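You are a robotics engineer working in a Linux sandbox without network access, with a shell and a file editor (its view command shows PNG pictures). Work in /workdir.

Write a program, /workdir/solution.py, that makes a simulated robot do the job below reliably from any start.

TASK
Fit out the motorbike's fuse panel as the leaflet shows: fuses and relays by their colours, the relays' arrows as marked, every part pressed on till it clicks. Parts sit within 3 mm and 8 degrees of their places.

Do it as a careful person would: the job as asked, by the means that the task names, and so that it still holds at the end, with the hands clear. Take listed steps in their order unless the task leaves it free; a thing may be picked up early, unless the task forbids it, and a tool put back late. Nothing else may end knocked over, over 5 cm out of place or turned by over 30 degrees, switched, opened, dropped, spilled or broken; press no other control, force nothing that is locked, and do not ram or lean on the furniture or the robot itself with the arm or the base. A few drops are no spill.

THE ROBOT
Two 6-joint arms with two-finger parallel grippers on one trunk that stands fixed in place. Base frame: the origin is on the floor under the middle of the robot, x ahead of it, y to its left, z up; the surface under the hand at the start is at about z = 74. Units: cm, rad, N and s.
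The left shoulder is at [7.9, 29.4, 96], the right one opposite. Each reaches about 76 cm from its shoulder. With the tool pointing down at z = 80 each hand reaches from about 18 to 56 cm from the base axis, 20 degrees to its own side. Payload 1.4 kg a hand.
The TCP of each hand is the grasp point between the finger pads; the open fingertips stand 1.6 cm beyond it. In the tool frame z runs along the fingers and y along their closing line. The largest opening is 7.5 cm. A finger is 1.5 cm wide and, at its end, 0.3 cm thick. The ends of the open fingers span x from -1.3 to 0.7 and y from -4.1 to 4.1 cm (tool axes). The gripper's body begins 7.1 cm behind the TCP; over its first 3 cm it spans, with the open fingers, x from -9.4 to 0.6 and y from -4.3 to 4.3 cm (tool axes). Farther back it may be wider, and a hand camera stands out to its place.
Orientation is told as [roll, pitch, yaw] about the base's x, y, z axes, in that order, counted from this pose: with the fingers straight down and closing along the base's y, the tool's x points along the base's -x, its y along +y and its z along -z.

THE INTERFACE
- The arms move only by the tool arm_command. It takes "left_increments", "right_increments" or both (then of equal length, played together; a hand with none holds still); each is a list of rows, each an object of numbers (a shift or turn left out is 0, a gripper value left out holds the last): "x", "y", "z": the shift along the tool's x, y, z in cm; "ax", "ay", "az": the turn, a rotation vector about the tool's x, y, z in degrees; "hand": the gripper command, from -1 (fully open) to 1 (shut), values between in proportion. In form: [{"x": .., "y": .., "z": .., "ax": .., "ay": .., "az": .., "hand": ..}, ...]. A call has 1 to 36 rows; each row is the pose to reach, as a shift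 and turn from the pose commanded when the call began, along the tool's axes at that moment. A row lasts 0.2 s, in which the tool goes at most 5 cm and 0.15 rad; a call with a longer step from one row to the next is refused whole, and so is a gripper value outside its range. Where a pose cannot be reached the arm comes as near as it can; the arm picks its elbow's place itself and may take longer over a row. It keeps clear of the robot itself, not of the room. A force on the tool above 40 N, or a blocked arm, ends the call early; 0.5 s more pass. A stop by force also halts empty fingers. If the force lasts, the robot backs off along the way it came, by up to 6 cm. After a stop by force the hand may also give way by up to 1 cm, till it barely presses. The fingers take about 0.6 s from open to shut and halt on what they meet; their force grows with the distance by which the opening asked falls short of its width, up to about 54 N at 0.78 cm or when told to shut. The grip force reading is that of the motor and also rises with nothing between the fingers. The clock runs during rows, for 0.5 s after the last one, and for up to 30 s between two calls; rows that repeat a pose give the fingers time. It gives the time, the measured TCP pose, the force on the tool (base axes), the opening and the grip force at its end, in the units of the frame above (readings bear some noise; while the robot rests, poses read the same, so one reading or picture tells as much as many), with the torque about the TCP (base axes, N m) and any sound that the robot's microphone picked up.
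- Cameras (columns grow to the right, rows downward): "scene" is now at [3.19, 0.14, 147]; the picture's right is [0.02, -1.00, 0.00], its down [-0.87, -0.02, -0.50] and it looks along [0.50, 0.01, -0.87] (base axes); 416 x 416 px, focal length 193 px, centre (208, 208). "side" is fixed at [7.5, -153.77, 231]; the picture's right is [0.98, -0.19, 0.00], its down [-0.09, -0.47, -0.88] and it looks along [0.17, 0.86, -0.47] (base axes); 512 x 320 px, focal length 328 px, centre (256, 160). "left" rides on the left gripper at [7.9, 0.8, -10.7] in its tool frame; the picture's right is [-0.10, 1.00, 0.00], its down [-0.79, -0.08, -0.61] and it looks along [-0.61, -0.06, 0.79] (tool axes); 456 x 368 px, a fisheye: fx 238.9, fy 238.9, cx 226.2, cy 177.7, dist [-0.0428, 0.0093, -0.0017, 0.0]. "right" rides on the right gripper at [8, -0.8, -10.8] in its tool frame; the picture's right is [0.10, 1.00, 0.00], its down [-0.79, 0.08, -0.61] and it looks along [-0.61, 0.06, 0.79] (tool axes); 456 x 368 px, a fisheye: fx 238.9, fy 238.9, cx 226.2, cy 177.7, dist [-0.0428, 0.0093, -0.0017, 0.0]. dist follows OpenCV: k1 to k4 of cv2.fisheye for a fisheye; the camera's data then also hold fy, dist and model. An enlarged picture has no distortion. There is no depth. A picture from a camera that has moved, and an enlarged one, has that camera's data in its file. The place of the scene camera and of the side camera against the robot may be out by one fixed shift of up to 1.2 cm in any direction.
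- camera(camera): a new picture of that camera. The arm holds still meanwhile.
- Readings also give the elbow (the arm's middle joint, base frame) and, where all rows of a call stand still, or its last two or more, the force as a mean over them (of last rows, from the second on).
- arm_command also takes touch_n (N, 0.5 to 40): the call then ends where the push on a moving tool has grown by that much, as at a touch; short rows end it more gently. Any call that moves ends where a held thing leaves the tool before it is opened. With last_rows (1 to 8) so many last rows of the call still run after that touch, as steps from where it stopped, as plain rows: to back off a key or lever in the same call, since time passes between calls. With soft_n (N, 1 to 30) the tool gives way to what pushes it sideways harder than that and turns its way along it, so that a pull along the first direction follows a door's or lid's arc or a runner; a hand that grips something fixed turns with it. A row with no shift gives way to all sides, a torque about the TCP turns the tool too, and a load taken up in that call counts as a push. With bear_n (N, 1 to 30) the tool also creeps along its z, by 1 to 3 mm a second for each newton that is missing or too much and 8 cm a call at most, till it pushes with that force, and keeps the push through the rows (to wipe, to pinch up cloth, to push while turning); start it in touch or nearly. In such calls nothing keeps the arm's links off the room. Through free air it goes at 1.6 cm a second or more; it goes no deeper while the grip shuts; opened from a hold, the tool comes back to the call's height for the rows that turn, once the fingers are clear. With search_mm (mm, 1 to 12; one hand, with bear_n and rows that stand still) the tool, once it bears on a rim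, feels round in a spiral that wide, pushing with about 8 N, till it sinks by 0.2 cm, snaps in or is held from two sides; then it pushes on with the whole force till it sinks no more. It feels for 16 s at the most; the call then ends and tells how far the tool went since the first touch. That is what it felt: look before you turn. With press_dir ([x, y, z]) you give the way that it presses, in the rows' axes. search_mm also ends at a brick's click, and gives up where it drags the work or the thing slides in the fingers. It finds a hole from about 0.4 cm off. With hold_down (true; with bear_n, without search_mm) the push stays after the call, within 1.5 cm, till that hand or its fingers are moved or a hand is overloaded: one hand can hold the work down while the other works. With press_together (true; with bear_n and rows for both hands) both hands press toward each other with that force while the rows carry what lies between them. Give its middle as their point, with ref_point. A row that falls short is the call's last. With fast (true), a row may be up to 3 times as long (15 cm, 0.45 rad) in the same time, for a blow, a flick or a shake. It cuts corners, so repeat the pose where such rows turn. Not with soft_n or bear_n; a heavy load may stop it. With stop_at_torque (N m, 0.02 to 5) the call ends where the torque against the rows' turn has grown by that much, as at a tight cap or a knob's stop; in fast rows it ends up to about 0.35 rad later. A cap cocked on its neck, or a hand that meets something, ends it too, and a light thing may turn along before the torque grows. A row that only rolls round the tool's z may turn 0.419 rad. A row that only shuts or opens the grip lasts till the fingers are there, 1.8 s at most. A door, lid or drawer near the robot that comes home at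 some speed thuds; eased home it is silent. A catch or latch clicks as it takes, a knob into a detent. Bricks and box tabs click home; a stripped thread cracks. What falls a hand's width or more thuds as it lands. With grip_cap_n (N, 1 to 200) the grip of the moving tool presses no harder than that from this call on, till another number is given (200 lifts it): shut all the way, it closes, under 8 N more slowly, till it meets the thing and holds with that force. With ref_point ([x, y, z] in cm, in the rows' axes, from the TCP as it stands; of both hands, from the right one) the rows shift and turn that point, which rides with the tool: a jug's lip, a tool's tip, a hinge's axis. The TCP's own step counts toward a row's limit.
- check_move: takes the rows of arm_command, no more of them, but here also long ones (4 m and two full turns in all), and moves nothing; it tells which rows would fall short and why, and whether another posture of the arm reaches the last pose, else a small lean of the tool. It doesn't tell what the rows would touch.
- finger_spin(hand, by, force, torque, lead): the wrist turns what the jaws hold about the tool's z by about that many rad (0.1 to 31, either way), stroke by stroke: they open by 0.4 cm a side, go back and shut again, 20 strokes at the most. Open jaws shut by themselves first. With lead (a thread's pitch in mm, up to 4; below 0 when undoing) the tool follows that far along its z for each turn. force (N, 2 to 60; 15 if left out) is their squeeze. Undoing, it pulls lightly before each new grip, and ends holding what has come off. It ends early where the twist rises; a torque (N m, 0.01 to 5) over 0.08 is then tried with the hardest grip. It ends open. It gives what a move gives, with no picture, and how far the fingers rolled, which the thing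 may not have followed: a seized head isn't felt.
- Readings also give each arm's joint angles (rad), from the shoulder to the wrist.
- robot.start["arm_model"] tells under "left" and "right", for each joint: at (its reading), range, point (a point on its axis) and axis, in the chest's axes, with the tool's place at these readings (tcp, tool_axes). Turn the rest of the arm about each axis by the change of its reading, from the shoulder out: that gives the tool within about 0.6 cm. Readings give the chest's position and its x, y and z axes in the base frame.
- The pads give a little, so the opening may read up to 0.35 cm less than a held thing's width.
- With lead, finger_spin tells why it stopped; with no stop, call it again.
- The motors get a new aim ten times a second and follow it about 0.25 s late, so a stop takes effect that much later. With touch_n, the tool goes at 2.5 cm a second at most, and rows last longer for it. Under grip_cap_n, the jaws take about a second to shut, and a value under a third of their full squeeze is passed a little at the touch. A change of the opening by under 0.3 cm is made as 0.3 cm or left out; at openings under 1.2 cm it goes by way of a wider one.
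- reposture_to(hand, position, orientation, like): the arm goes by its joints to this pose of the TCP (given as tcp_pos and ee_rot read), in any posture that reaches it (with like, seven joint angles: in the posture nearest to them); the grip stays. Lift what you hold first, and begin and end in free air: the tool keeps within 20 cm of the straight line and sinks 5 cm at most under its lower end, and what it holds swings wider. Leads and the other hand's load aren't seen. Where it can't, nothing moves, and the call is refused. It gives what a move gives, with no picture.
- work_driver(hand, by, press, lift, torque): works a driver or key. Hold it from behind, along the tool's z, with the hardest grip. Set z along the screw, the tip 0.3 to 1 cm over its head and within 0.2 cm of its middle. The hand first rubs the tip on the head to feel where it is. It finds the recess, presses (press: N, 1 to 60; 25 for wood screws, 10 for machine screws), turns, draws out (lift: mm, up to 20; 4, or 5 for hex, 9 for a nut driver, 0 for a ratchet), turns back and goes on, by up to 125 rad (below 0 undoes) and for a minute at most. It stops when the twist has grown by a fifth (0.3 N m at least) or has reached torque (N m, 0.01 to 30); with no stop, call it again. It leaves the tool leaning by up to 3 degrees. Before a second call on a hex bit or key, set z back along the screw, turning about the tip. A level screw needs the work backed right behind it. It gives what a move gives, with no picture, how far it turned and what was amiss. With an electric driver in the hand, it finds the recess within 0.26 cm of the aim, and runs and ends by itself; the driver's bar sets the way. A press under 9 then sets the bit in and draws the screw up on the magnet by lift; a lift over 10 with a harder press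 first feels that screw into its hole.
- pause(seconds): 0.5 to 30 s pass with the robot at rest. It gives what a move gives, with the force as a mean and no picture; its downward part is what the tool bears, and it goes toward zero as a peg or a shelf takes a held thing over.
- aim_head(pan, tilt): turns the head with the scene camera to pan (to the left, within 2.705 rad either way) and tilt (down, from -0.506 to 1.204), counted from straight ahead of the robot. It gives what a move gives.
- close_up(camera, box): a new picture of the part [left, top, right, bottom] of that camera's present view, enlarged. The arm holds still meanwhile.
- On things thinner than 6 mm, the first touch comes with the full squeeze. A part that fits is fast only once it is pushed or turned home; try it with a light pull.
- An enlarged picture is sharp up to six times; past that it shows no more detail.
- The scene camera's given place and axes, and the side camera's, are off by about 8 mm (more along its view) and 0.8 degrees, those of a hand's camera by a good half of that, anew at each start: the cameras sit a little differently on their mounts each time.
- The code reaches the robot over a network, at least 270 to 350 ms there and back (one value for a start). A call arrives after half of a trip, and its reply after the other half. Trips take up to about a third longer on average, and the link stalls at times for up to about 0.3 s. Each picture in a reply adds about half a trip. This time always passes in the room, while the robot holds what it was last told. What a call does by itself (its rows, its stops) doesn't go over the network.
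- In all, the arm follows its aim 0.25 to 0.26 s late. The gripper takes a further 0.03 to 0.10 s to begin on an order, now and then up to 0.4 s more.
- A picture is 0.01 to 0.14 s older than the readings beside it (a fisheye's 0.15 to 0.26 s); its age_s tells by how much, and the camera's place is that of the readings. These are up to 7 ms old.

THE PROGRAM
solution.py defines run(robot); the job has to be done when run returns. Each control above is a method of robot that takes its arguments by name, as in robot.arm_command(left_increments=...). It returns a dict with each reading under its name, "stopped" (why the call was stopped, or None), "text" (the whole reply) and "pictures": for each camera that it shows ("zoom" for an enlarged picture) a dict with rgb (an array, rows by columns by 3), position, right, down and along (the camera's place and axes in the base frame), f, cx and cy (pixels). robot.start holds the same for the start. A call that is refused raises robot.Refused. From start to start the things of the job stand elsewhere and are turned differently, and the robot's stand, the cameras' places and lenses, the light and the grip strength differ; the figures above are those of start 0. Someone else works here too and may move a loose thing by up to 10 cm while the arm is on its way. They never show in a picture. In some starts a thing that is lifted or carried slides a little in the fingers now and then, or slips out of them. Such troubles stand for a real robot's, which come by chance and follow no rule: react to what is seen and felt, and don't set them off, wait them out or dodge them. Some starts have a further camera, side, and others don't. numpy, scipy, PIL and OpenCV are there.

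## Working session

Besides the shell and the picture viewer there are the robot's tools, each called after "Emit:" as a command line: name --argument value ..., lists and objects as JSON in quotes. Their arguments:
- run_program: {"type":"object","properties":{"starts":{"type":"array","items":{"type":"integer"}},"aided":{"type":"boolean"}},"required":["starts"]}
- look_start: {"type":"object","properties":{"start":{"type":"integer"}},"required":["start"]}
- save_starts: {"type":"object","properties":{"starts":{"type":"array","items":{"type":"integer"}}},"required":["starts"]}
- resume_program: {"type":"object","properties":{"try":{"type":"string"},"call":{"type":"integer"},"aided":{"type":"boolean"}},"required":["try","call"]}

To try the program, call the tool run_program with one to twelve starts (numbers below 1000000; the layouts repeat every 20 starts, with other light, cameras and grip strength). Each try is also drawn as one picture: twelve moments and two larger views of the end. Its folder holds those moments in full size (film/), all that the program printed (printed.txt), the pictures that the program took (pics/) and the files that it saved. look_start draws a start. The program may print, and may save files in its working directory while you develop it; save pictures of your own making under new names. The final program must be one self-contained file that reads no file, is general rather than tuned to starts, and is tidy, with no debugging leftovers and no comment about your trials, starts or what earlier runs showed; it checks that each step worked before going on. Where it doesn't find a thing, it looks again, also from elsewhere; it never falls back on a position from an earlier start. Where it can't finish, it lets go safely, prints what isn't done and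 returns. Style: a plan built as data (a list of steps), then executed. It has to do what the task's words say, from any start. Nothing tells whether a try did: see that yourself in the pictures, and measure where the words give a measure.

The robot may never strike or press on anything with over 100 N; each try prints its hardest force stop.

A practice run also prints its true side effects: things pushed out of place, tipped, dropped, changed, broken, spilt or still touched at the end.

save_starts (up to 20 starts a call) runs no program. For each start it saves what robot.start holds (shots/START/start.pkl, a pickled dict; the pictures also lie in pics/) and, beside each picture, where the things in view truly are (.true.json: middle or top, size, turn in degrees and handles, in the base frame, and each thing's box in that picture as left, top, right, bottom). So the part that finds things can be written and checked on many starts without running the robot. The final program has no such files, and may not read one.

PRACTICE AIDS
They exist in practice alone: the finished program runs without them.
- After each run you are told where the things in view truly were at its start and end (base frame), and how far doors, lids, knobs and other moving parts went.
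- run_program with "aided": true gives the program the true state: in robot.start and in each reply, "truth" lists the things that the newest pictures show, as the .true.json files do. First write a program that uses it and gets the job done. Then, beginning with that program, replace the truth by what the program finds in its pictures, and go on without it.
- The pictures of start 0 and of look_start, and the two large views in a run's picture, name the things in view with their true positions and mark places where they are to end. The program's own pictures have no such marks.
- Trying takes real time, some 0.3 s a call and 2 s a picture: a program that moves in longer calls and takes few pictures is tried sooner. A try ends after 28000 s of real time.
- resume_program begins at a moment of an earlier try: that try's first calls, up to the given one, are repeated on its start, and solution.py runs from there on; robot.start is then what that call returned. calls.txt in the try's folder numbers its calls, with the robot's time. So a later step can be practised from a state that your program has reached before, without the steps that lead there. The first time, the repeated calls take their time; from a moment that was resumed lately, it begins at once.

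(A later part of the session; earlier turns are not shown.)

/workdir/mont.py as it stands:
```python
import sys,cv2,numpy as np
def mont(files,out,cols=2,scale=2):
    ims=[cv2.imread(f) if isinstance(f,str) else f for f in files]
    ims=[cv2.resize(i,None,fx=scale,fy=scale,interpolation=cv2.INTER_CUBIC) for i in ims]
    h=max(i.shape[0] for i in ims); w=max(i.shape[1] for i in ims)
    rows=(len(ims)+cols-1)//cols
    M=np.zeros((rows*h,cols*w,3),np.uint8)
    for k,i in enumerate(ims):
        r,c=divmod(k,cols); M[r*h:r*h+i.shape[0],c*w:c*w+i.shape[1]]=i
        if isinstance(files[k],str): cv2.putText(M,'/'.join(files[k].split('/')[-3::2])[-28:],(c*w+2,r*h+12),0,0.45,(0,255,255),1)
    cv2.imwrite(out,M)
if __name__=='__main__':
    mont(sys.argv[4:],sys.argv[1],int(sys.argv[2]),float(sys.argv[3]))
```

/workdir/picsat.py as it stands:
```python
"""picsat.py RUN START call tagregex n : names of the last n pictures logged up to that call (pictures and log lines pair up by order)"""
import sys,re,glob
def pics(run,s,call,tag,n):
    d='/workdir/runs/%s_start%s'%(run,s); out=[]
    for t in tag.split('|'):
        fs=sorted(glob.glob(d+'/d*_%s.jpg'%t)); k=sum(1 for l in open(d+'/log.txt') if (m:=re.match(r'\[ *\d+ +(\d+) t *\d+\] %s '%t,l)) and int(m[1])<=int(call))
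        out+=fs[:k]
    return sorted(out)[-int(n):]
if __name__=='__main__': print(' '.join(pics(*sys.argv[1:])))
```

```bash
cd /workdir && cat src/e_arm.py
```

```text
# ---------------------------------------------------------------- the arms

AXES = np.array([EZ, EY, EY, EY, -EX, EZ])
LINKS = np.array([(2, 0, 0), (0, 0, 26.4), (0, 0, 25.2243), (0, 0, 7.4), (0, 0, 0), (4.4, 0, 16.63)])
LIMITS = np.array([(-2, 2), (-1.54, 2.06), (0.15, 2.8), (-1.296, 1.776), (-1.536, 1.536), (-2.06, 2.06)])
MASSES = [(1, 1.2, (0, 0, 13)), (2, 1.0, (0, 0, 12.6)), (3, 0.45, (0, 0, 3.7)), (4, 0.4, (0, 0, 0)),
          (6, 0.6, (-4, 0, -9))]
LIMBS = [(1, Shape([box((0, 0, 13), (10, 10, 36), 'hidden')])), (2, Shape([box((-2, 0, 12), (12, 9, 32), 'hidden')])),
         (3, Shape([box((0, 0, 4), (8, 8, 14), 'hidden'), box((-6, 0, 7), (6.4, 6.6, 7.4), 'hidden')]))]
LIMB_BALLS = [(2, (-2, 0, z), 5.5) for z in (0, 6, 12, 18, 24)]
LIMB_BALLS += [(3, point, 4.2) for point in ((0, 0, 1), (0, 0, 6), (-6, 0, 7.3))]
OPENING = 7.5
PLAY = 0.4  # cm by which each finger opens to let a part go or to pass over it
DOWN = pose(np.diag([-1, 1, -1]))


def frames(q):
    """The frames of the six joints and of the tool, in the shoulder's frame."""
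    T, out = np.eye(4), []
    for i in range(6):
        out.append(T @ pose(rot(q[..., i, None] * AXES[i])))
        T = out[-1] @ shift(LINKS[i])
    return np.stack(out + [T], -3)


def joints(T):
    """The joint angles for a pose of the tool in the shoulder's frame. The elbow's is 0 beyond reach."""
    wrist = apply(T, -LINKS[5])
    swing = np.arctan2(wrist[..., 1], wrist[..., 0])
    R = rot(-swing[..., None] * EZ) @ T[..., :3, :3]
    pitch = np.arctan2(R[..., 0, 2], R[..., 2, 2]) % (2 * np.pi)
    x, y = (np.cos(pitch) * R[..., 0, k] - np.sin(pitch) * R[..., 2, k] for k in (0, 1))
    upper, lower, short = LINKS[1:4, 2]
    out, up = norm(wrist[..., :2], axis=-1) - LINKS[0, 0] - short * np.sin(pitch), wrist[..., 2] - short * np.cos(pitch)
    elbow = np.arccos(np.clip((out ** 2 + up ** 2 - upper ** 2 - lower ** 2) / (2 * upper * lower), -1, 1))
    lift = np.arctan2(out, up) - np.arctan2(lower * np.sin(elbow), upper + lower * np.cos(elbow))
    return np.stack([swing, lift, elbow, pitch - lift - elbow, np.arcsin(np.clip(R[..., 1, 2], -1, 1)),
                     np.arctan2(-y, x)], -1)


def leeway(q):
    return np.minimum(q - LIMITS[:, 0], LIMITS[:, 1] - q).min(-1)


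def torques(F, link, point, force):
    """What a force (N) at a point on one of the frames does to each joint (N m)."""
    axes = (F[..., :6, :3, :3] @ AXES[..., None])[..., 0]
    lever = apply(F[..., link, :, :], point)[..., None, :] - F[..., :6, :3, 3]
    return (np.cross(lever, force) * axes).sum(-1) * (np.arange(6) <= link) / 100


def loads(q):
    F = frames(q)
    return sum(torques(F, link, point, -9.8 * mass * EZ) for link, mass, point in MASSES)


def aimed(yaw=0, lean=0, toward=0):
    """Fingers down and turned by yaw, then leaning so that they point toward a compass direction (degrees)."""
    yaw, lean, toward = np.broadcast_arrays(yaw, lean, toward)
    return turn(EZ, toward) @ turn(-EY, lean) @ turn(EZ, yaw - toward) @ DOWN


def camera_pose(picture):
    axes = np.array([picture[k] for k in ('right', 'down', 'along')]).T
    return pose(Rotation.from_matrix(axes).as_matrix(), picture['position'])


class Link:
    """The robot's controls, its newest readings and the sounds that it has heard."""

    def __init__(self, robot):
        self.robot, self.readings, self.heard = robot, robot.start, ''
        self.sizes = {name: np.array(p['rgb'].shape[1::-1]) for name, p in robot.start['pictures'].items()}

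    def call(self, control, **arguments):
        try:
            reply = getattr(self.robot, control)(**arguments)
        except self.robot.Refused as refusal:
            raise Trouble(f'{control} was refused: {refusal}') from None
        if 'left_tcp_pos' in reply:
            self.readings = reply
        self.heard += ''.join(line for line in reply['text'].splitlines() if line.startswith('heard'))
        return reply

    @property
    def clicks(self):
        return self.heard.count('snap') + self.heard.count('click')

    @property
    def pops(self):
        return self.heard.count('pop')

    def close_up(self, camera, centre, half):
        size = self.sizes[camera]
        half = min(half, size.min() / 2)
        centre = np.clip(centre, half, size - half)
        corners = [int(round(v)) for v in (*(centre - half), *(centre + half))]
        return self.call('close_up', camera=camera, box=corners)['pictures']['zoom']


class Arm:
    """An arm whose readings are turned into true poses by errors that it learns from its sightings of the panel.

    The errors are a shift and turn of the shoulder, an offset and a sag for each joint, and a shift and turn of
    the tool. The tool's frame is that of the fingers as its camera sees them.
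    """

    DOUBT = np.r_[[2.0] * 3, [0.06] * 3, [0.025] * 6, [0.008] * 6, [0.6] * 3, [0.02] * 3]

    def __init__(self, link, name):
        self.link, self.name, self.side = link, name, 1 if name == 'left' else -1
        self.shoulder = shift(np.add(link.readings['chest position'], (6, 30 * self.side, 0)))
        self.lens = link.readings['pictures'][name]
        self.mount = self.eye = inv(self.shoulder @ self.read) @ camera_pose(self.lens)
        self.base, self.errors, self.sightings = self.shoulder, np.zeros(24), []
        self.gains, self.held, self.command, self.trail = 1.0, None, self.read, []

    def reading(self, what):
        return self.link.readings[f'{self.name}_{what}']

    @property
    def read(self):
        R = Rotation.from_euler('xyz', self.reading('ee_rot')).as_matrix()
        return inv(self.shoulder) @ pose(R, self.reading('tcp_pos')) @ DOWN

    @property
    def q(self):
        return joints(self.read)

    @property
    def width(self):
        return self.reading('gripper_width')

    @property
    def force(self):
        return self.base[:3, :3] @ self.reading('contact_force')

    @property
    def pose(self):
        return self.frames(self.q)[6]

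    def frames(self, q, errors=None):
        e = self.errors if errors is None else errors
        F = self.base @ twist(e[:6]) @ frames(q + e[6:12] + e[12:18] * loads(q))
        F[..., 6, :, :] = F[..., 6, :, :] @ twist(e[18:])
        return F

    def reach(self, T):
        """The readings of the joints at true poses of the tool, and how far they keep from their limits."""
        e = self.errors
        true = joints(inv(self.base @ twist(e[:6])) @ T @ inv(twist(e[18:])))
        q = true - e[6:12] - e[12:18] * loads(true)
        return q, np.minimum(leeway(q), true[..., 2] - LIMITS[2, 0])

    def learn(self, view, fit):
        """Take in a fit of the panel and work out the errors anew."""
        seen = inv(view.camera) @ fit.T
        cov = inv(fit.info) + spread(0.05, 0.15, inv(seen) @ inv(self.eye))
        self.sightings.append((self.q, self.eye @ seen, np.linalg.cholesky(inv(cov)).T))
        q, seen, weight = (np.array(column) for column in zip(*self.sightings))

        def misfit(e):
            off = untwist(self.frames(q, e)[:, 6] @ seen)
            return np.r_[(weight @ off[..., None]).ravel(), e / self.DOUBT]

        self.errors = least_squares(misfit, self.errors, x_scale=self.DOUBT, loss='soft_l1', f_scale=3, max_nfev=12).x

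    def things(self, q=None):
        """The arm's solids, as they may hide other things or stand in their way."""
        F = self.frames(self.q if q is None else q)
        return [(fingers_shape(self.width), F[6]), (WRIST, F[6])] + [(shape, F[k]) for k, shape in LIMBS]

    def room(self, q, things, balls=None):
        """The gap between the arm and the things; the gripper counts as it is now unless its balls are given."""
        if balls is None:
            load = apply(self.held.belief.T, self.held.corners) if self.held else np.zeros((0, 3))
            balls = np.vstack([hand_balls(self.width), level(load, 0)])
        F = self.frames(q)
        limbs = np.stack([apply(F[..., k, :, :], point) for k, point, _ in LIMB_BALLS], -2)
        points = np.concatenate([apply(F[..., 6, :, :], balls[:, :3]), limbs], -2)
        return clearance(points, np.r_[balls[:, 3], [r for *_, r in LIMB_BALLS]], things)

    def play(self, steps):
        """Send steps, each a pose in the frame of the tool as commanded."""
        values = untwist(np.array(steps)) * np.repeat([1, 180 / np.pi], 3)
        rows = [dict(zip(('x', 'y', 'z', 'ax', 'ay', 'az'), row)) for row in values.tolist()]
        self.command = self.command @ steps[-1]
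        stopped = self.link.call('arm_command', **{self.name + '_increments': rows})['stopped']
        if stopped:
            self.command = self.read
            raise Trouble(f'the {self.name} arm was stopped: {stopped}')

    def follow(self, path, pace=3.5):
        """Go through a list of joint angles, starting and ending gently."""
        self.trail = path[-2::-1] + self.trail[:8]
        fine = np.vstack([np.linspace(a, b, 30) for a, b in zip(path, path[1:])])
        T = frames(fine)[:, 6]
        d = untwist(inv(T[:-1]) @ T[1:])
        rows = np.r_[0, np.cumsum(np.maximum(norm(d[:, :3], axis=1) / pace, norm(d[:, 3:], axis=1) / 0.125) + 1e-9)]
        speed = np.minimum(np.minimum(np.arange(1, int(rows[-1]) + 5), np.arange(int(rows[-1]) + 4, 0, -1)) / 3, 1)
        at = np.r_[0, np.cumsum(speed)] / speed.sum() * rows[-1]
        T = frames(np.array([np.interp(at, rows, column) for column in fine.T]).T)[:, 6]
        for i in range(0, len(T) - 1, 36):
            self.play(inv(T[i]) @ T[i + 1:i + 37])

    def route(self, q, things):
        """A list of joint angles that leads to q clear of the things, if need be back the way that the arm came."""
        ends = np.array([self.q, q])
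        need = min(2.0, *(self.room(ends, things) - 0.15)) - 0.05
        lifted, margin = self.reach(shift(7 * EZ) @ self.frames(ends)[:, 6])
        a, b = np.where(margin[:, None] > 0, lifted, ends - (0, 0.15, 0, 0, 0, 0))
        noise = np.random.default_rng(0).normal(size=(80, 6)) * np.linspace(0.1, 0.7, 80)[:, None]
        middles = [m for m in (a + b) / 2 + noise - (0, 0.15, 0, 0, 0, 0) if leeway(m) > 0.05]
        vias = [[], [a], [b], [a, b]] + [via for m in middles for via in ([m], [a, m, b])]
        vias += [self.trail[:k + 1] + more for k in range(len(self.trail)) for more in ([], [b])]
        tried = []
        for via in vias:
            path = [ends[0], *via, q]
            fine = np.vstack([np.linspace(s, t, 3 + int(np.abs(s - t).max() / 0.04)) for s, t in zip(path, path[1:])])
            tried.append((self.room(fine, things).min(), path))
            if tried[-1][0] > need:
                break
        room, path = max(tried, key=lambda trial: trial[0])
        if room < min(need, 0.7):
            raise Trouble(f'the {self.name} arm finds no clear way')
        return path

    def step(self, T, pace=1.5):
        """Move the command straight by a step in the tool's frame."""
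        x = untwist(T)
        n = min(int(max(norm(x[:3]) / pace, norm(x[3:]) / 0.08)) + 1, 35)
        self.play(twist(x * np.minimum(np.arange(1, n + 2) / n, 1)[:, None]))

    def slide(self, T, pace=1.5):
        """Move the tool straight to a true pose."""
        self.step(inv(frames(self.reach(self.pose)[0])[6]) @ frames(self.reach(T)[0])[6], pace)

    def withdraw(self, T):
        """Move the tool straight away to a true pose and check that it has come most of the way."""
        way = norm((T - self.pose)[:3, 3])
        self.slide(T, 0.8)
        if norm((T - self.pose)[:3, 3]) > 0.5 * way:
            raise Trouble(f'the {self.name} hand does not get away')

    def settle(self, T, within=0.08, about=(0, 0, 0), tries=5):
        """Correct the tool's pose until a point of the tool is where it should be."""
        for _ in range(tries):
            off = norm(apply(self.pose, about) - apply(T, about))
            if off < within and degrees_between(self.pose, T) < 0.5 + 4 * within:
                break
            self.slide(self.pose @ twist((1 if off > 0.3 else 0.7) * untwist(inv(self.pose) @ T)))

    def grip(self, width):
        row = {'hand': float(np.clip(1 - 2 * width / OPENING, -1, 1))}
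        self.link.call('arm_command', **{self.name + '_increments': [row]})

    def ease(self, width=None):
        """Open the fingers a little beyond a width, or beyond what they hold."""
        self.grip(max((width or self.width) + 2 * PLAY, 1.3))

    def view(self, X, half, things=()):
        """A close-up of what lies within half (cm) of a point."""
        x = apply(inv(self.pose @ self.eye), X)
        angle = np.arctan2(norm(x[:2]), x[2])
        radius = self.lens['f'] * angle * np.polyval([*self.lens['dist'][::-1], 1], angle ** 2)
        centre = np.array([self.lens['cx'], self.lens['cy']]) + radius * unit(x[:2])
        picture = self.link.close_up(self.name, centre, max(self.lens['f'] * np.arctan(half / norm(x)), 30))
        view = View(picture, self.pose @ self.eye, self.gains)
        view.screens = self.things()[:2] + list(things)
        return view

    def standpoints(self, X, distance, turns, above=0.3):
        """Poses of the tool, turned as given, from which its camera sees a point above the fingers."""
        sight = apply(self.eye, distance * unit((0, -above, 1)))
        return shift(X) @ turns @ shift(-sight)
```

```bash
cd /workdir && python3 mont.py /tmp/m.png 4 0.7 $(python3 picsat.py 044 68 579 "track|tips" 8) $(python3 picsat.py 044 68 609 "track|tips" 8) && echo ok
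```

```text
ok
```

View /tmp/m.png

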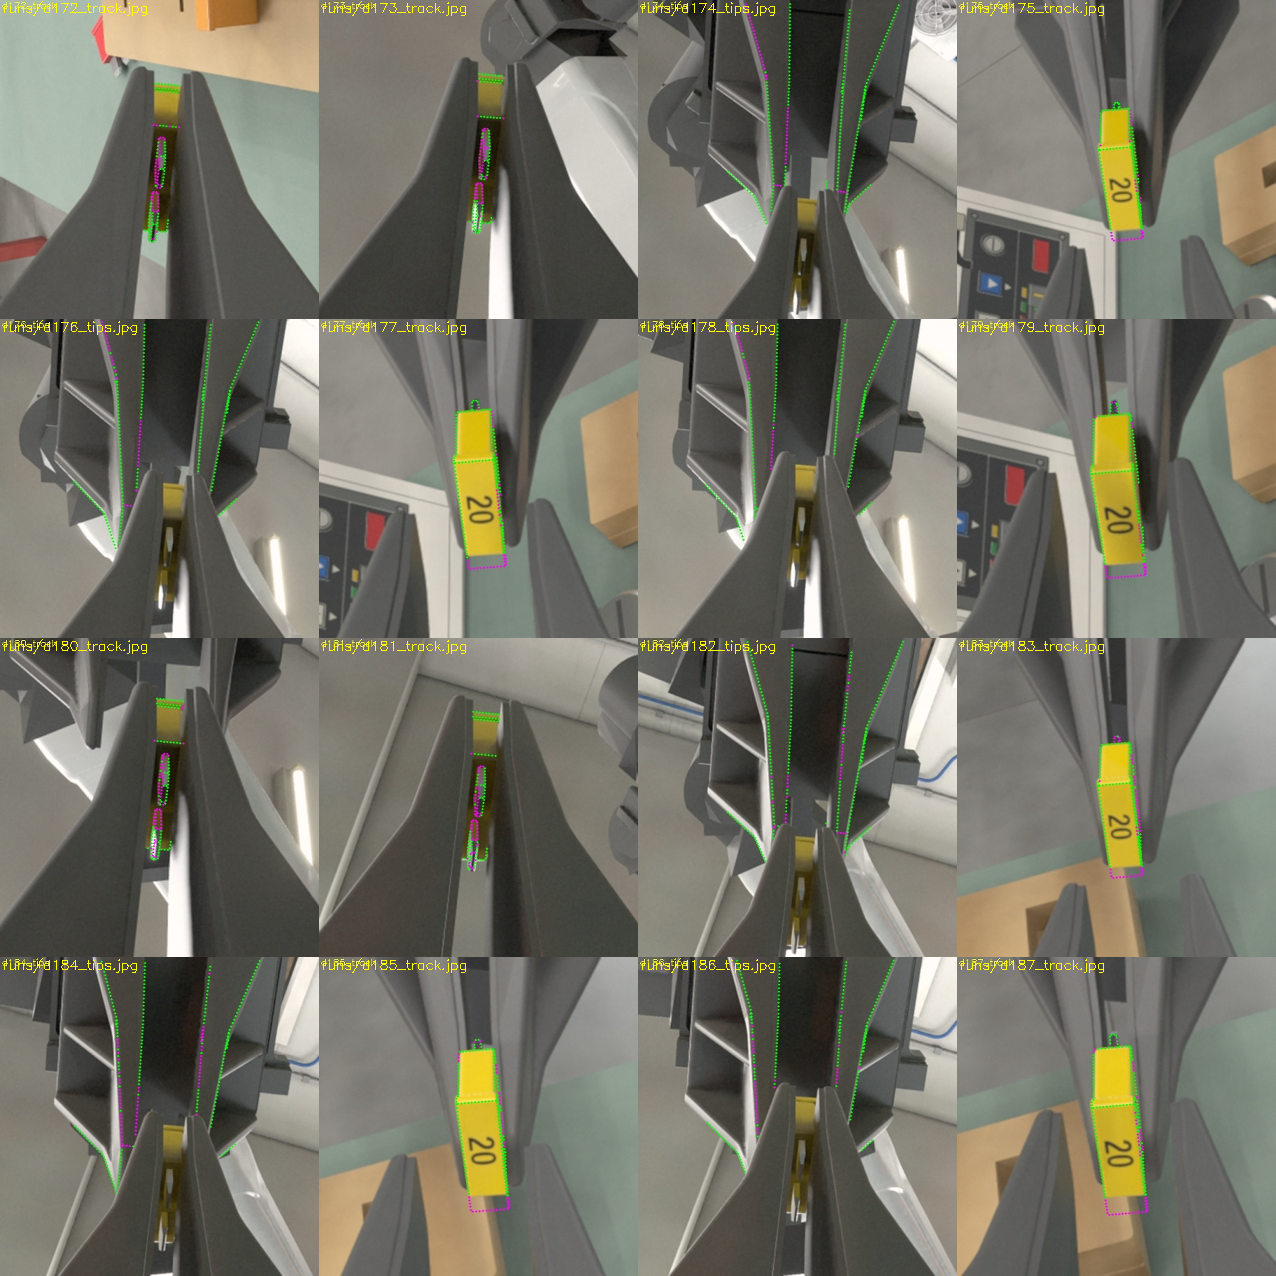

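```bash
cd /workdir && cat src/c_vision.py; cat hooks.py
```

```text
# ---------------------------------------------------------------- fitting shapes to pictures

GRAZING = 0.3  # faces seen at a smaller cosine mirror the light instead of showing their colour


def chroma(rgb):
    r, g, b = rgb[..., 0], rgb[..., 1], rgb[..., 2]
    return np.stack([r - g, (r + g) / 2 - b], -1) / (r + g + b + 25)[..., None]


def likeness(rgb, paint):
    """How much colours look like a paint that has a hue."""
    c = chroma(rgb)
    strength = (c * HUE[paint]).sum(-1)
    return smooth(strength, 0.02, 0.12) * smooth(strength / (norm(c, axis=-1) + 1e-6), 0.7, 0.9)


def rate(inside, outside, step, inner, outer):
    """How well a step between two colours fits an edge between two paints, from 0 to 1."""
    rating = step ** 2 / (step ** 2 + (5 + 0.045 * (inside + outside).mean(-1)) ** 2)
    glare = (inner == PAINT['glare']) | (outer == PAINT['glare'])
    for paint, own, other in ((inner, inside, outside), (outer, outside, inside)):
        hue = HUE[paint]
        stronger = smooth(((chroma(own) - chroma(other)) * hue).sum(-1), 0, 0.08)
        vivid = likeness(own, paint) * np.where((inner != outer) & ~glare, stronger, 1)
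        plain = 1 - 0.9 * smooth(norm(chroma(own), axis=-1), 0.14, 0.3)
        rating = rating * np.where(hue.any(-1), vivid, np.where((paint > 0) & (paint != PAINT['glare']), plain, 1))
    sign = np.sign(RANK[inner] - RANK[outer]) * (RANK[inner] * RANK[outer] > 0)
    return rating * np.where(sign * (inside - outside).sum(-1) < 0, 0.1, 1)


class View:
    """An undistorted picture, its camera's pose, and the things that may hide others in it."""

    def __init__(self, picture, camera, gains=1.0):
        self.rgb = cv2.GaussianBlur((picture['rgb'] * gains).astype(np.float32), (0, 0), 0.7)
        self.f, self.c = picture['f'], np.array([picture['cx'], picture['cy']]) - 0.5
        self.camera, self.screens = camera, []
        self.size = np.array(self.rgb.shape[1::-1])

    def but(self, **changes):
        other = copy.copy(self)
        vars(other).update(changes)
        return other

    def seen_from(self, T):
        """The same view with its poses told in another frame."""
        M = inv(T)
        return self.but(camera=M @ self.camera, screens=[(shape, M @ S) for shape, S in self.screens])

    def pixel(self, X):
        return X[..., :2] / np.maximum(X[..., 2:], 1e-3) * self.f + self.c

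    def project(self, X):
        return self.pixel(apply(inv(self.camera), X))

    def ray(self, u):
        return unit(np.concatenate([(u - self.c) / self.f, np.ones(np.shape(u)[:-1] + (1,))], -1))

    def scale(self, X):
        return self.f / apply(inv(self.camera), X)[2]

    def sample(self, u):
        u = u.astype(np.float32).reshape(len(u), -1, 2)
        return cv2.remap(self.rgb, u[..., 0], u[..., 1], cv2.INTER_LINEAR, borderMode=cv2.BORDER_REPLICATE)

    def crop(self, X, half, size):
        """The part within half (cm) of a point, as a square picture of that size."""
        scale = size / (2 * half * self.scale(X))
        corner = self.project(X) - (size - 1) / 2 / scale
        rgb = cv2.GaussianBlur(self.rgb, (0, 0), 0.35 / scale) if scale < 0.7 else self.rgb
        rgb = cv2.warpAffine(rgb, np.c_[np.eye(2), -corner] * scale, (size, size), borderMode=cv2.BORDER_REPLICATE)
        return self.but(rgb=rgb, f=self.f * scale, c=(self.c - corner) * scale, size=np.array([size, size]))

    def hidden(self, u, depth):
        return blocked(self.camera[:3, 3], self.ray(u) @ self.camera[:3, :3].T, depth, self.screens)

    def patches(self, shape, T, count=48):
        """Colour, solid and place of the shape's visible surface at a grid of pixels."""
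        M = inv(T) @ self.camera
        u = np.clip(self.project(apply(T, shape.points)), 0, self.size - 1)
        u = np.stack(np.meshgrid(*np.linspace(u.min(0), u.max(0), count).T), -1).reshape(-1, 2)
        rays = self.ray(u) @ M[:3, :3].T
        depth, solid, normal = shape.cast(M[:3, 3], rays)
        seen = ((normal * rays).sum(1) < -GRAZING) & ~self.hidden(u, depth - 0.05)
        return self.sample(u)[seen, 0], solid[seen], M[:3, 3] + rays[seen] * depth[seen, None]


class Outline:
    """Points on those edges of a shape that a view should show."""

    def __init__(self, view, s, T, spacing):
        M = inv(view.camera) @ T
        eye = inv(M)[:3, 3]
        f1, f2 = (((eye - s.a) * n).sum(1) > 0 for n in (s.n1, s.n2))
        A, B = apply(M, s.a), apply(M, s.b)
        length = np.minimum(norm(view.pixel(A) - view.pixel(B), axis=1), 3000)
        bend = (s.n1 * s.n2).sum(1)
        use = ((f1 != f2) | (f1 & (bend < 0.8))) & (length > 1.5) & (np.minimum(A[:, 2], B[:, 2]) > 1)
        count = np.where(use & (s.weight[s.owner] > 0), np.ceil(length / spacing), 0).astype(int)
        e = np.repeat(np.arange(len(count)), count)
        t = (np.arange(len(e)) - np.repeat(np.cumsum(count) - count, count) + 0.5) / count[e]
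        X = s.a[e] + t[:, None] * (s.b - s.a)[e]
        along, outward = unit(s.b - s.a)[e], (s.n1 + s.n2)[e]
        side = unit(np.cross(along, X - eye))
        side *= np.where((side * outward).sum(1) < 0, -1, 1)[:, None]
        rounding = np.where((f1 != f2)[e, None], side, unit(outward)) - outward / (1.01 + bend)[e, None]
        u, depth = view.pixel(apply(M, X)), norm(X - eye, axis=1)
        n = unit(view.pixel(apply(M, X + 0.01 * along)) - u) @ [[0, 1], [-1, 0]]
        n *= np.where(((view.pixel(apply(M, X + 0.01 * side)) - u) * n).sum(1) < 0, -1, 1)[:, None]
        keep = np.flatnonzero(((u > 3) & (u < view.size - 4)).all(1))
        keep = keep[s.cast(eye, unit(X[keep] - eye))[0] > depth[keep] - 0.03]
        for pixels in (-4, 4):
            keep = keep[~view.hidden(u[keep] + pixels * n[keep], depth[keep] - 0.02)]
        (_, k0, m0), (_, k1, m1) = (s.cast(eye, view.ray(u[keep] + k * n[keep]) @ M[:3, :3]) for k in (-1.2, 1.2))
        p0, p1 = (np.where(k < 0, 0, s.paint[k]) for k in (k0, k1))
        real = ((p0 != p1) | ((m0 * m1).sum(1) < 0.8)) & (p0 != PAINT['hidden']) & (p1 != PAINT['hidden'])
        p0, p1 = (np.where(HUE[p].any(1) & (np.abs((m * unit(X[keep] - eye)).sum(1)) < GRAZING), PAINT['glare'], p)
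                  for p, m in ((p0, m0), (p1, m1)))
        keep = keep[real]
        self.view, self.n, self.inner, self.outer = view, n[keep], p0[real], p1[real]
        self.X = (X + s.radius[s.owner[e], None] * rounding)[keep]
        self.u = view.pixel(apply(M, self.X))
        share = np.minimum(length / np.maximum(count, 1) / spacing, 1) * s.weight[s.owner]
        self.weight = share[e[keep]] * np.where((self.inner == self.outer) | (self.inner == PAINT['glare']), 0.4, 1)

    def measure(self, reach):
        """Rate every offset along the normals as the place of the edge."""
        line = self.u[:, None] + np.arange(-reach - 3, reach + 4.0)[:, None] * self.n[:, None]
        tangent = (self.n @ [[0, 1], [-1, 0]])[:, None]
        rgb = sum(self.view.sample(line + k * tangent) for k in (-1.5, 0, 1.5)) / 3
        step = norm(rgb[:, 2:] - rgb[:, :-2], axis=2)
        before, here, after = step[:, 1:-3], step[:, 2:-2], step[:, 3:-1]
        fraction = np.clip((after - before) / (2 * (2 * here - before - after) + 1e-6), -0.5, 0.5)
        self.offsets = np.arange(-reach, reach + 1.0) + fraction
        inside, outside = (rgb[:, :-6] + rgb[:, 1:-5]) / 2, (rgb[:, 5:-1] + rgb[:, 6:]) / 2
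        peak = (here >= before) & (here > after) & ((line > 1) & (line < self.view.size - 2)).all(2)[:, 3:-3]
        self.rating = peak * rate(inside, outside, here, self.inner[:, None], self.outer[:, None])

    def match(self, moved, blur):
        """Where each edge lies if it is expected so many pixels on, how sure that is, and its best rating."""
        w = self.rating * np.exp(-0.5 * ((self.offsets - moved[:, None]) / blur) ** 2)
        total = w.sum(1)
        return (w * self.offsets).sum(1) / (total + 1e-9), total / (total + 0.25), w.max(1)

    def slopes(self, T):
        """How far the points have moved along their normals at a pose, and how that changes with the pose."""
        M = inv(self.view.camera) @ T
        X = apply(M, self.X)
        g = self.view.f / X[:, 2:] * np.c_[self.n, -(self.n * X[:, :2]).sum(1) / X[:, 2]] @ M[:3, :3]
        return ((self.view.pixel(X) - self.u) * self.n).sum(1), np.c_[g, np.cross(self.X, g)]


class Fit:
    """The pose of a shape that best explains the edges in a view, given a prior pose with its covariance."""

    def __init__(self, view, shape, prior, cov, reach, start=None, spacing=7):
        T, info = prior if start is None else start, inv(cov)
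        self.T, self.info, self.score, self.length = prior, info, 0.0, 0.0
        for r in [r for r in (reach, reach / 2.2) if r > 6] + [6, 4]:
            o = Outline(view, shape, T, spacing)
            if len(o.u) < 4:
                return
            o.measure(int(r * 1.3) + 1)
            for blur in np.geomspace(r / 1.7, max(r / 4.5, 1.0), 6):
                moved, J = o.slopes(T)
                place, sure, _ = o.match(moved, blur)
                w = sure * o.weight * spacing / 14 / blur ** 2
                H = info + (J.T * w) @ J
                T = T @ twist(1.25 * np.linalg.solve(H, info @ untwist(inv(T) @ prior) + J.T @ (w * (place - moved))))
        self.T, self.info, self.length = T, H, o.weight.sum() * spacing
        self.score = o.match(o.slopes(T)[0], 1.5)[2] @ o.weight * spacing / (self.length + 20)

    @property
    def evidence(self):
        """The length of the edges that were found, less some of that of those that were not."""
        return (self.score - 0.3) * self.length


def best_fit(view, shape, prior, cov, radius, **more):
    """A fit that starts from several places across the line of sight, up to a radius (cm) from the prior."""
    pixels = radius * view.scale(apply(prior, shape.middle))
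    starts = [(0, 0), *circle(0.65 * radius, 6)] if pixels > 16 else [(0, 0)]
    reach = min(max(pixels, 8), 14 + pixels / 5)
    fits = [Fit(view, shape, prior, cov, reach, shift(view.camera[:3, :2] @ s) @ prior, **more) for s in starts]
    return max(fits, key=lambda fit: fit.score)


def candidates(view, shape, poses, radius, count, pixels=56):
    """The best of some poses that share about one place, with their scores, each slid to where it fits."""
    half = 1.15 * shape.span + radius
    size = int(half * pixels / shape.span)
    small = view.crop(apply(poses[0], shape.middle), half, size)
    slide = int(radius * size / half / 2)
    grid = np.mgrid[:size, :size][::-1].transpose(1, 2, 0)
    ways, maps, found = circle(1, 16), {}, []

    def evidence(inner, outer, way):
        if (inner, outer, way) not in maps:
            a, b, c, d = (small.sample(grid + k * ways[way]) for k in (-2, -1, 1, 2))
            step = norm(c - b, axis=-1)
            across = norm(small.sample(grid + ways[way - 4]) - small.sample(grid - ways[way - 4]), axis=-1)
            m = (rate(a, d, 0.7 * step, inner, outer) * smooth(step / (across + 1), 1.0, 2.2)).astype(np.float32)
            m = 0.4 * m + 0.4 * cv2.dilate(m, np.ones((3, 3))) + 0.2 * cv2.dilate(m, np.ones((5, 5)))
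            maps[inner, outer, way] = np.pad(m, slide)
        return maps[inner, outer, way]

    for T in poses:
        o = Outline(small, shape, T, 4)
        way = np.round(np.arctan2(o.n[:, 1], o.n[:, 0]) * 8 / np.pi).astype(int) % 16
        total = np.zeros((2 * slide + 1, 2 * slide + 1), np.float32)
        for (x, y), w, *edge in zip(np.round(o.u).astype(int), o.weight, o.inner, o.outer, way):
            total += w * evidence(*edge)[y:y + 2 * slide + 1, x:x + 2 * slide + 1]
        y, x = np.unravel_index(total.argmax(), total.shape)
        X = apply(inv(small.camera) @ T, shape.middle)
        old, new = (small.camera[:3, :3] @ small.ray(small.pixel(X) + d) for d in ((0, 0), (x - slide, y - slide)))
        moved = norm(X) * (new * old[2] / new[2] - old) if old[2] < -0.3 else norm(X) * (new - old)
        found.append((total.max() / (o.weight.sum() + 15), shift(moved) @ T))
    return sorted(found, key=lambda f: -f[0])[:count]


def agreement(view, shape, T):
    """How well the colours inside a shape's outline at a pose are its own, from 0 to 1."""
    rgb, solid, _ = view.patches(shape, T)
    paint, main = shape.paint[solid], shape.paint[0]
    rgb, paint = rgb[paint != PAINT['hidden']], paint[paint != PAINT['hidden']]
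    if len(rgb) < 20 or main in VIVID and VIVID[np.argmax(HUE[VIVID] @ chroma(rgb[paint == main]).sum(0))] != main:
        return 0.0
    light = smooth(rgb.mean(1), 45, 90)
    plain = 1 - smooth(norm(chroma(rgb), axis=1), 0.1, 0.22)
    plain *= np.select([paint == PAINT['black'], paint == PAINT['white']], [1 - light, light], 1)
    own = np.where(HUE[paint].any(1), likeness(rgb, paint), plain)
    return np.average(own, weights=np.bincount(paint)[paint] ** -0.5)


def recognise(view, shape, guesses, doubt):
    """The score and pose of the best fit that starts from one of some candidates."""
    fits = [Fit(view, shape, T, doubt, min(0.3 * shape.span, 1.0) * view.scale(apply(T, shape.middle)))
            for _, T in guesses]
    found = [(fit.score * agreement(view, shape, fit.T), fit.T) for fit in fits]
    return max(found, key=lambda f: f[0], default=(0, None))


class Belief:
    """A pose with its covariance."""

    def __init__(self, T, cov):
        self.T, self.cov = T, cov

    def moved(self, left=np.eye(4), right=np.eye(4), more=0.0):
        A = adjoint(inv(right))
        return Belief(left @ self.T @ right, A @ self.cov @ A.T + more)

    def inverse(self):
        A = adjoint(self.T)
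        return Belief(inv(self.T), A @ self.cov @ A.T)

    def after(self, view, shape, radius, cm=0.02, degrees=0.3, start=None):
        """The belief once a view is taken in whose camera may be out by so much, and how well the shape fitted."""
        middle = apply(self.T, shape.middle)
        sight = middle - view.camera[:3, 3]
        axes = Rotation.align_vectors([sight @ self.T[:3, :3]], [EZ])[0].as_matrix()
        depth = np.hypot(cm, norm(sight) * (0.02 if shape.paint[0] == PAINT['metal'] else 0.012) / np.sqrt(shape.span))
        S = self.cov + spread((cm, cm, depth), degrees, pose(axes, shape.middle))
        fit = best_fit(view, shape, self.T, S, radius) if start is None else Fit(view, shape, self.T, S, 12, start)
        K = self.cov @ inv(S)
        return Belief(self.T @ twist(K @ untwist(inv(self.T) @ fit.T)), self.cov - K @ (S - inv(fit.info)) @ K.T), fit


def consensus(views, shape, T):
    """How well one pose near T explains all of some views, by how long an outline, and the belief that they give."""
    centre = shift(shape.middle)
    belief, length = Belief(T, spread(0.6, 5, centre)), 0
    for k, view in enumerate(views):
        belief, fit = belief.after(view, shape, 0.7 if k else 0.2, 0.08)
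        length += fit.length
    scores = [recognise(view, shape, [(0, belief.T)], spread(0.08, 0.6, centre))[0] for view in views]
    return np.mean(scores), length, belief


# ======== dev hooks
import pickle, time, os, sys
np.set_printoptions(precision=2, suppress=True, linewidth=170)
VERBOSE=False; _T0=time.time(); _N=[0]; _LINK=[None]
def deg(T): return untwist(T)*[1,1,1,57.3,57.3,57.3]
def log(*a):
    L=_LINK[0]
    a=[round(float(x),2) if isinstance(x,(float,np.floating)) else x for x in a]
    print('[%4.0f %3d t%4.0f]'%(time.time()-_T0,getattr(L,'n',0),L.readings.get('t',0) if L else 0),*a,flush=True,file=sys.stdout if os.getcwd()=='/workdir' else open('log.txt','a'))
def draw(v,things,scale=1.0,gamma=0.7,spacing=5):
    im=(255*(np.clip(v.rgb[...,::-1],0,255)/255.)**gamma).astype(np.uint8); im=cv2.resize(im,None,fx=scale,fy=scale,interpolation=cv2.INTER_CUBIC)
    for sh,TT in things:
        o=Outline(v,sh,TT,spacing)
        if len(o.u)<1: continue
        o.measure(5); s=o.match(np.zeros(len(o.u)),1.5)[2]
        for u,k in zip(o.u,s): cv2.circle(im,tuple(int(round(((a+.5)*scale-.5)*8)) for a in u),7,(0,255,0) if k>.35 else (255,0,255),-1,cv2.LINE_AA,3)
    return im
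def show(tag,v,*things,**more):
    _N[0]+=1; name='d%03d_%s'%(_N[0],tag.replace(' ','_'))
    if _LINK[0] is None or os.getcwd()=='/workdir': return
    im=draw(v,things); cv2.putText(im,name,(2,12),0,0.45,(0,255,255),1); cv2.imwrite(name+'.jpg',im)
    pk=lambda L:[(s.solids,T) for s,T in L]
    pickle.dump(dict(rgb=np.clip(v.rgb+.5,0,255).astype(np.uint8),f=v.f,c=v.c,camera=v.camera,screens=pk(v.screens),things=pk(things),**more),open(name+'.pkl','wb'))
def unshow(f):
    d=pickle.load(open(f,'rb')); v=View.__new__(View); up=lambda L:[(Shape(s),T) for s,T in L]
    v.rgb=d['rgb'].astype(np.float32); v.f=d['f']; v.c=d['c']; v.camera=d['camera']; v.screens=up(d['screens']); v.size=np.array(v.rgb.shape[1::-1]); v.d=d
    return v,up(d['things'])
_init,_call=Link.__init__,Link.call
def _i(self,robot): _init(self,robot); _LINK[0]=self; self.n=0
def _c(self,control,**k):
    self.n+=1; r=_call(self,control,**k)
    if r.get('stopped'): log('STOPPED',r['stopped'])
    extra=[l for l in r['text'].split('\n') if not re.match(r'(t:|left_|right_|chest|head pan|stops so far|stopped in|(left|right) joints allow|$)',l)]
    if extra and control!='close_up': log('TEXT',control,' | '.join(extra)[:400])
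    return r
import re
Link.__init__,Link.call=_i,_c

def _pack(o):
    import io
    class P(pickle.Pickler):
        def persistent_id(s,x):
            if _LINK[0] is not None and x is _LINK[0].robot: return 'robot'
            if x is PANEL: return 'PANEL'
            if isinstance(x,type) and x.__name__ in('Shape','Arm','Link','Bench','Part','Belief','View','Planner','Surveyor','Grasps','Fitter') : return x.__name__
    f=io.BytesIO(); P(f).dump(o); return f.getvalue()
def checkpoint(o,tag):
    if os.getcwd()=='/workdir': return
    open('ck_%03d_%s.pkl'%(_LINK[0].n,tag.replace(' ','_')),'wb').write(_pack(o)); log('checkpoint',tag)
def restore(path,robot=None):
    class U(pickle.Unpickler):
        def persistent_load(s,x): return robot if x=='robot' else globals()[x]
    o=U(open(path,'rb')).load(); _LINK[0]=o.link
    if not hasattr(o.link,'sizes'): o.link.sizes=dict(scene=np.array([416,416]),left=np.array([456,368]),right=np.array([456,368]))
    return o
def true_parts(b,s):
    sys.path.insert(0,'/workdir'); from truth import truth
    T=truth(s%20); P=np.array([*np.array(T['fuse stand']['centre'][:2])+(14.3,-11.6),74])
    return {k:dict(t,at=np.array(t['centre'])-P) for k,t in T.items()}
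def start_number(): return int(re.search(r'start(\d+)',os.getcwd()).group(1))

def dev_run(b,steps):
    import traceback
    if 'STEPS' in globals(): b,steps=STEPS(b,steps)
    for what,skill,args in steps:
        log('=====',what)
        try: skill(b,*args)
        except Trouble as t:
            log('FAILED',what,t); print('FAILED',what,t)
            if skill is not Fitter.fit: return
            try: b.let_go()
            except Trouble as t: log('FAILED let go',t); return
        except Exception: log('CRASH',traceback.format_exc()); print('CRASH',what); return
        if what=='calibrate the right arm': checkpoint(b,'cal')
    b.let_go(); log('END')
def resumed(robot,path):
    b=restore(path,robot); b.link.readings=robot.pause(seconds=0.5); return b
```

```bash
cd /workdir && cat src/b_shape.py; ls runs/044_start68 | head -30; ls runs/044_start68 | wc -l; ls runs/044_start68/*.pkl | head -50
```

```text
# ---------------------------------------------------------------- shapes

# name: (direction of its hue in degrees, rank of its brightness)
PAINTS = {'any': (None, 0), 'blue': (248, 0), 'red': (32, 0), 'green': (166, 0), 'yellow': (78, 0),
          'orange': (54, 0), 'brass': (66, 0), 'wood': (56, 0), 'white': (None, 4), 'grey': (None, 3),
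          'dark': (None, 2), 'black': (None, 1), 'metal': (None, 0), 'hidden': (None, 0), 'glare': (None, 0)}
PAINT = {name: i for i, name in enumerate(PAINTS)}
HUE = np.array([(0, 0) if hue is None else rot(np.radians(hue) * EZ)[:2, 0] for hue, _ in PAINTS.values()])
VIVID = [PAINT[name] for name in ('blue', 'red', 'green', 'yellow', 'orange')]
RANK = np.array([rank for _, rank in PAINTS.values()])
SQUARE = np.array([(-1, -1), (1, -1), (1, 1), (-1, 1)])


def circle(r, n=24):
    return r * turn(EZ, np.arange(n) * 360 / n)[:, :2, 0]


def level(outline, z):
    return np.c_[outline, np.full(len(outline), z)]


def loft(lower, upper, paint, radius=0.0, weight=1.0):
    """A convex solid between two outlines, with the radius of its edges and how much they count in a fit."""
    return np.array([lower, upper], float), paint, radius, weight


def prism(outline, z0, z1, paint, at=(0, 0, 0), axes='xyz', **more):
    order = [axes.index(a) for a in 'xyz']
    return loft(*(level(outline, z)[:, order] + at for z in (z0, z1)), paint, **more)


def box(at, size, paint, **more):
    return prism(SQUARE * size[:2] / 2, -size[2] / 2, size[2] / 2, paint, at, **more)


def collar(outer, inner, height, paint, at):
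    return [prism([outer[i - 1], outer[i], inner[i], inner[i - 1]], 0, height, paint, at) for i in range(len(outer))]


class Shape:
    """A union of convex solids with their planes and edges."""

    def __init__(self, solids):
        self.solids, self.planes, edges = solids, [], []
        for k, (ends, *_) in enumerate(solids):
            lo, hi = ends
            n, mid = len(lo), ends.mean((0, 1))
            lo2, hi2 = np.roll(ends, -1, 1)
            N = np.vstack([np.cross(lo2 + hi2 - lo - hi, hi + hi2 - lo - lo2),
                           np.cross(lo - lo[0], lo2 - lo[0]).sum(0), np.cross(hi - hi[0], hi2 - hi[0]).sum(0)])
            P = np.vstack([(lo + hi + lo2 + hi2) / 4, lo.mean(0), hi.mean(0)])
            N = unit(N) * np.sign(((P - mid) * N).sum(1))[:, None]
            self.planes.append((N, (N * P).sum(1)))
            for i in range(n):
                edges += [(*lo[i], *lo2[i], *N[i], *N[n], k), (*hi[i], *hi2[i], *N[i], *N[n + 1], k),
                          (*lo[i], *hi[i], *N[i], *N[(i - 1) % n], k)]
        edges = np.array(edges)
        self.a, self.b, self.n1, self.n2 = (edges[:, i:i + 3] for i in (0, 3, 6, 9))
        self.owner = edges[:, 12].astype(int)
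        self.paint = np.array([PAINT[s[1]] for s in solids])
        self.radius, self.weight = np.array([s[2:] for s in solids], float).T
        self.points = np.vstack([s[0].reshape(-1, 3) for s in solids])
        self.low, self.high = self.points.min(0), self.points.max(0)
        self.middle, self.span = (self.low + self.high) / 2, norm(self.high - self.low) / 2
        self.centres = np.array([s[0].mean((0, 1)) for s in solids])
        self.spans = np.array([norm(s[0] - c, axis=-1).max() for s, c in zip(solids, self.centres)])

    def cast(self, eye, rays):
        """Distance, solid and face normal that each unit ray meets first."""
        depth, solid, normal = np.full(len(rays), np.inf), np.full(len(rays), -1), np.zeros((len(rays), 3))
        to = self.centres - eye
        near = (to ** 2).sum(1) - np.maximum(rays @ to.T, 0) ** 2 < self.spans ** 2
        for k in np.flatnonzero(near.any(0)):
            i = np.flatnonzero(near[:, k])
            N, d = self.planes[k]
            slope = rays[i] @ N.T
            t = (d - N @ eye) / np.where(np.abs(slope) < 1e-9, 1e-9, slope)
            enter = np.where(slope <= -1e-9, t, -np.inf)
            face, first = enter.argmax(1), enter.max(1)
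            hit = (first < np.where(slope > -1e-9, t, np.inf).min(1)) & (first > 0) & (first < depth[i])
            depth[i[hit]], solid[i[hit]], normal[i[hit]] = first[hit], k, N[face[hit]]
        return depth, solid, normal

    def gap(self, X, limit):
        """How far points keep from the shape at the least, told up to a limit for each."""
        gap = np.array(limit, float)
        outside = np.maximum(np.abs(X - self.middle) - (self.high - self.low) / 2, 0)
        near = np.flatnonzero(norm(outside, axis=1) < gap)
        if len(near):
            for (N, d), centre, span in zip(self.planes, self.centres, self.spans):
                i = near[norm(X[near] - centre, axis=1) < span + gap[near]]
                gap[i] = np.minimum(gap[i], (X[i] @ N.T - d).max(1))
        return gap


def clearance(balls, radii, things, limit=3.0):
    """The least gap between each set of balls and some things, which are pairs of a shape and its pose."""
    X = balls.reshape(-1, 3)
    gap = np.broadcast_to(radii + limit, balls.shape[:-1]).ravel()
    for shape, T in things:
        gap = shape.gap(apply(inv(T), X), gap)
    return (gap.reshape(balls.shape[:-1]) - radii).min(-1)


def blocked(eye, rays, depth, things):
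    """Which lines of sight end on one of the things before their depth."""
    out = np.zeros(len(rays), bool)
    for shape, T in things:
        M = inv(T)
        out |= shape.cast(apply(M, eye), rays @ M[:3, :3].T)[0] < depth
    return out


calls.txt
ck_068_cal.pkl
ck_1061_hover_red_fuse.pkl
ck_1075_red_fuse.pkl
ck_1144_hover_blue_fuse.pkl
ck_1180_hover_blue_fuse.pkl
ck_1364_hover_blue_fuse.pkl
ck_1407_hover_blue_fuse.pkl
ck_1423_blue_fuse.pkl
ck_1511_hover_lid.pkl
ck_1524_lid.pkl
ck_187_hover_blue_relay.pkl
ck_217_blue_relay.pkl
ck_302_hover_white_relay.pkl
ck_317_white_relay.pkl
ck_405_hover_flasher_can.pkl
ck_423_flasher_can.pkl
ck_497_hover_ignition_unit.pkl
ck_515_ignition_unit.pkl
ck_901_hover_green_fuse.pkl
ck_913_green_fuse.pkl
d001_panel.jpg
d001_panel.pkl
d002_survey.jpg
d002_survey.pkl
d003_fingers.jpg
d003_fingers.pkl
d004_fingers.jpg
d004_fingers.pkl
d005_sight.jpg
935
runs/044_start68/ck_068_cal.pkl
runs/044_start68/ck_1061_hover_red_fuse.pkl
runs/044_start68/ck_1075_red_fuse.pkl
runs/044_start68/ck_1144_hover_blue_fuse.pkl
runs/044_start68/ck_1180_hover_blue_fuse.pkl
runs/044_start68/ck_1364_hover_blue_fuse.pkl
runs/044_start68/ck_1407_hover_blue_fuse.pkl
runs/044_start68/ck_1423_blue_fuse.pkl
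runs/044_start68/ck_1511_hover_lid.pkl
runs/044_start68/ck_1524_lid.pkl
runs/044_start68/ck_187_hover_blue_relay.pkl
runs/044_start68/ck_217_blue_relay.pkl
runs/044_start68/ck_302_hover_white_relay.pkl
runs/044_start68/ck_317_white_relay.pkl
runs/044_start68/ck_405_hover_flasher_can.pkl
runs/044_start68/ck_423_flasher_can.pkl
runs/044_start68/ck_497_hover_ignition_unit.pkl
runs/044_start68/ck_515_ignition_unit.pkl
runs/044_start68/ck_901_hover_green_fuse.pkl
runs/044_start68/ck_913_green_fuse.pkl
runs/044_start68/d001_panel.pkl
runs/044_start68/d002_survey.pkl
runs/044_start68/d003_fingers.pkl
runs/044_start68/d004_fingers.pkl
runs/044_start68/d005_sight.pkl
runs/044_start68/d006_sight.pkl
runs/044_start68/d007_sight.pkl
runs/044_start68/d008_sight.pkl
runs/044_start68/d009_sight.pkl
runs/044_start68/d010_sight.pkl
runs/044_start68/d011_sight.pkl
runs/044_start68/d012_sight.pkl
runs/044_start68/d013_fingers.pkl
runs/044_start68/d014_fingers.pkl
runs/044_start68/d015_sight.pkl
runs/044_start68/d016_sight.pkl
runs/044_start68/d017_sight.pkl
runs/044_start68/d018_sight.pkl
runs/044_start68/d019_sight.pkl
runs/044_start68/d020_sight.pkl
runs/044_start68/d021_sight.pkl
runs/044_start68/d022_sight.pkl
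runs/044_start68/d023_survey.pkl
runs/044_start68/d024_examine.pkl
runs/044_start68/d025_neighbours.pkl
runs/044_start68/d026_confirm.pkl
runs/044_start68/d027_look.pkl
runs/044_start68/d028_look.pkl
runs/044_start68/d029_track.pkl
runs/044_start68/d030_track.pkl
```

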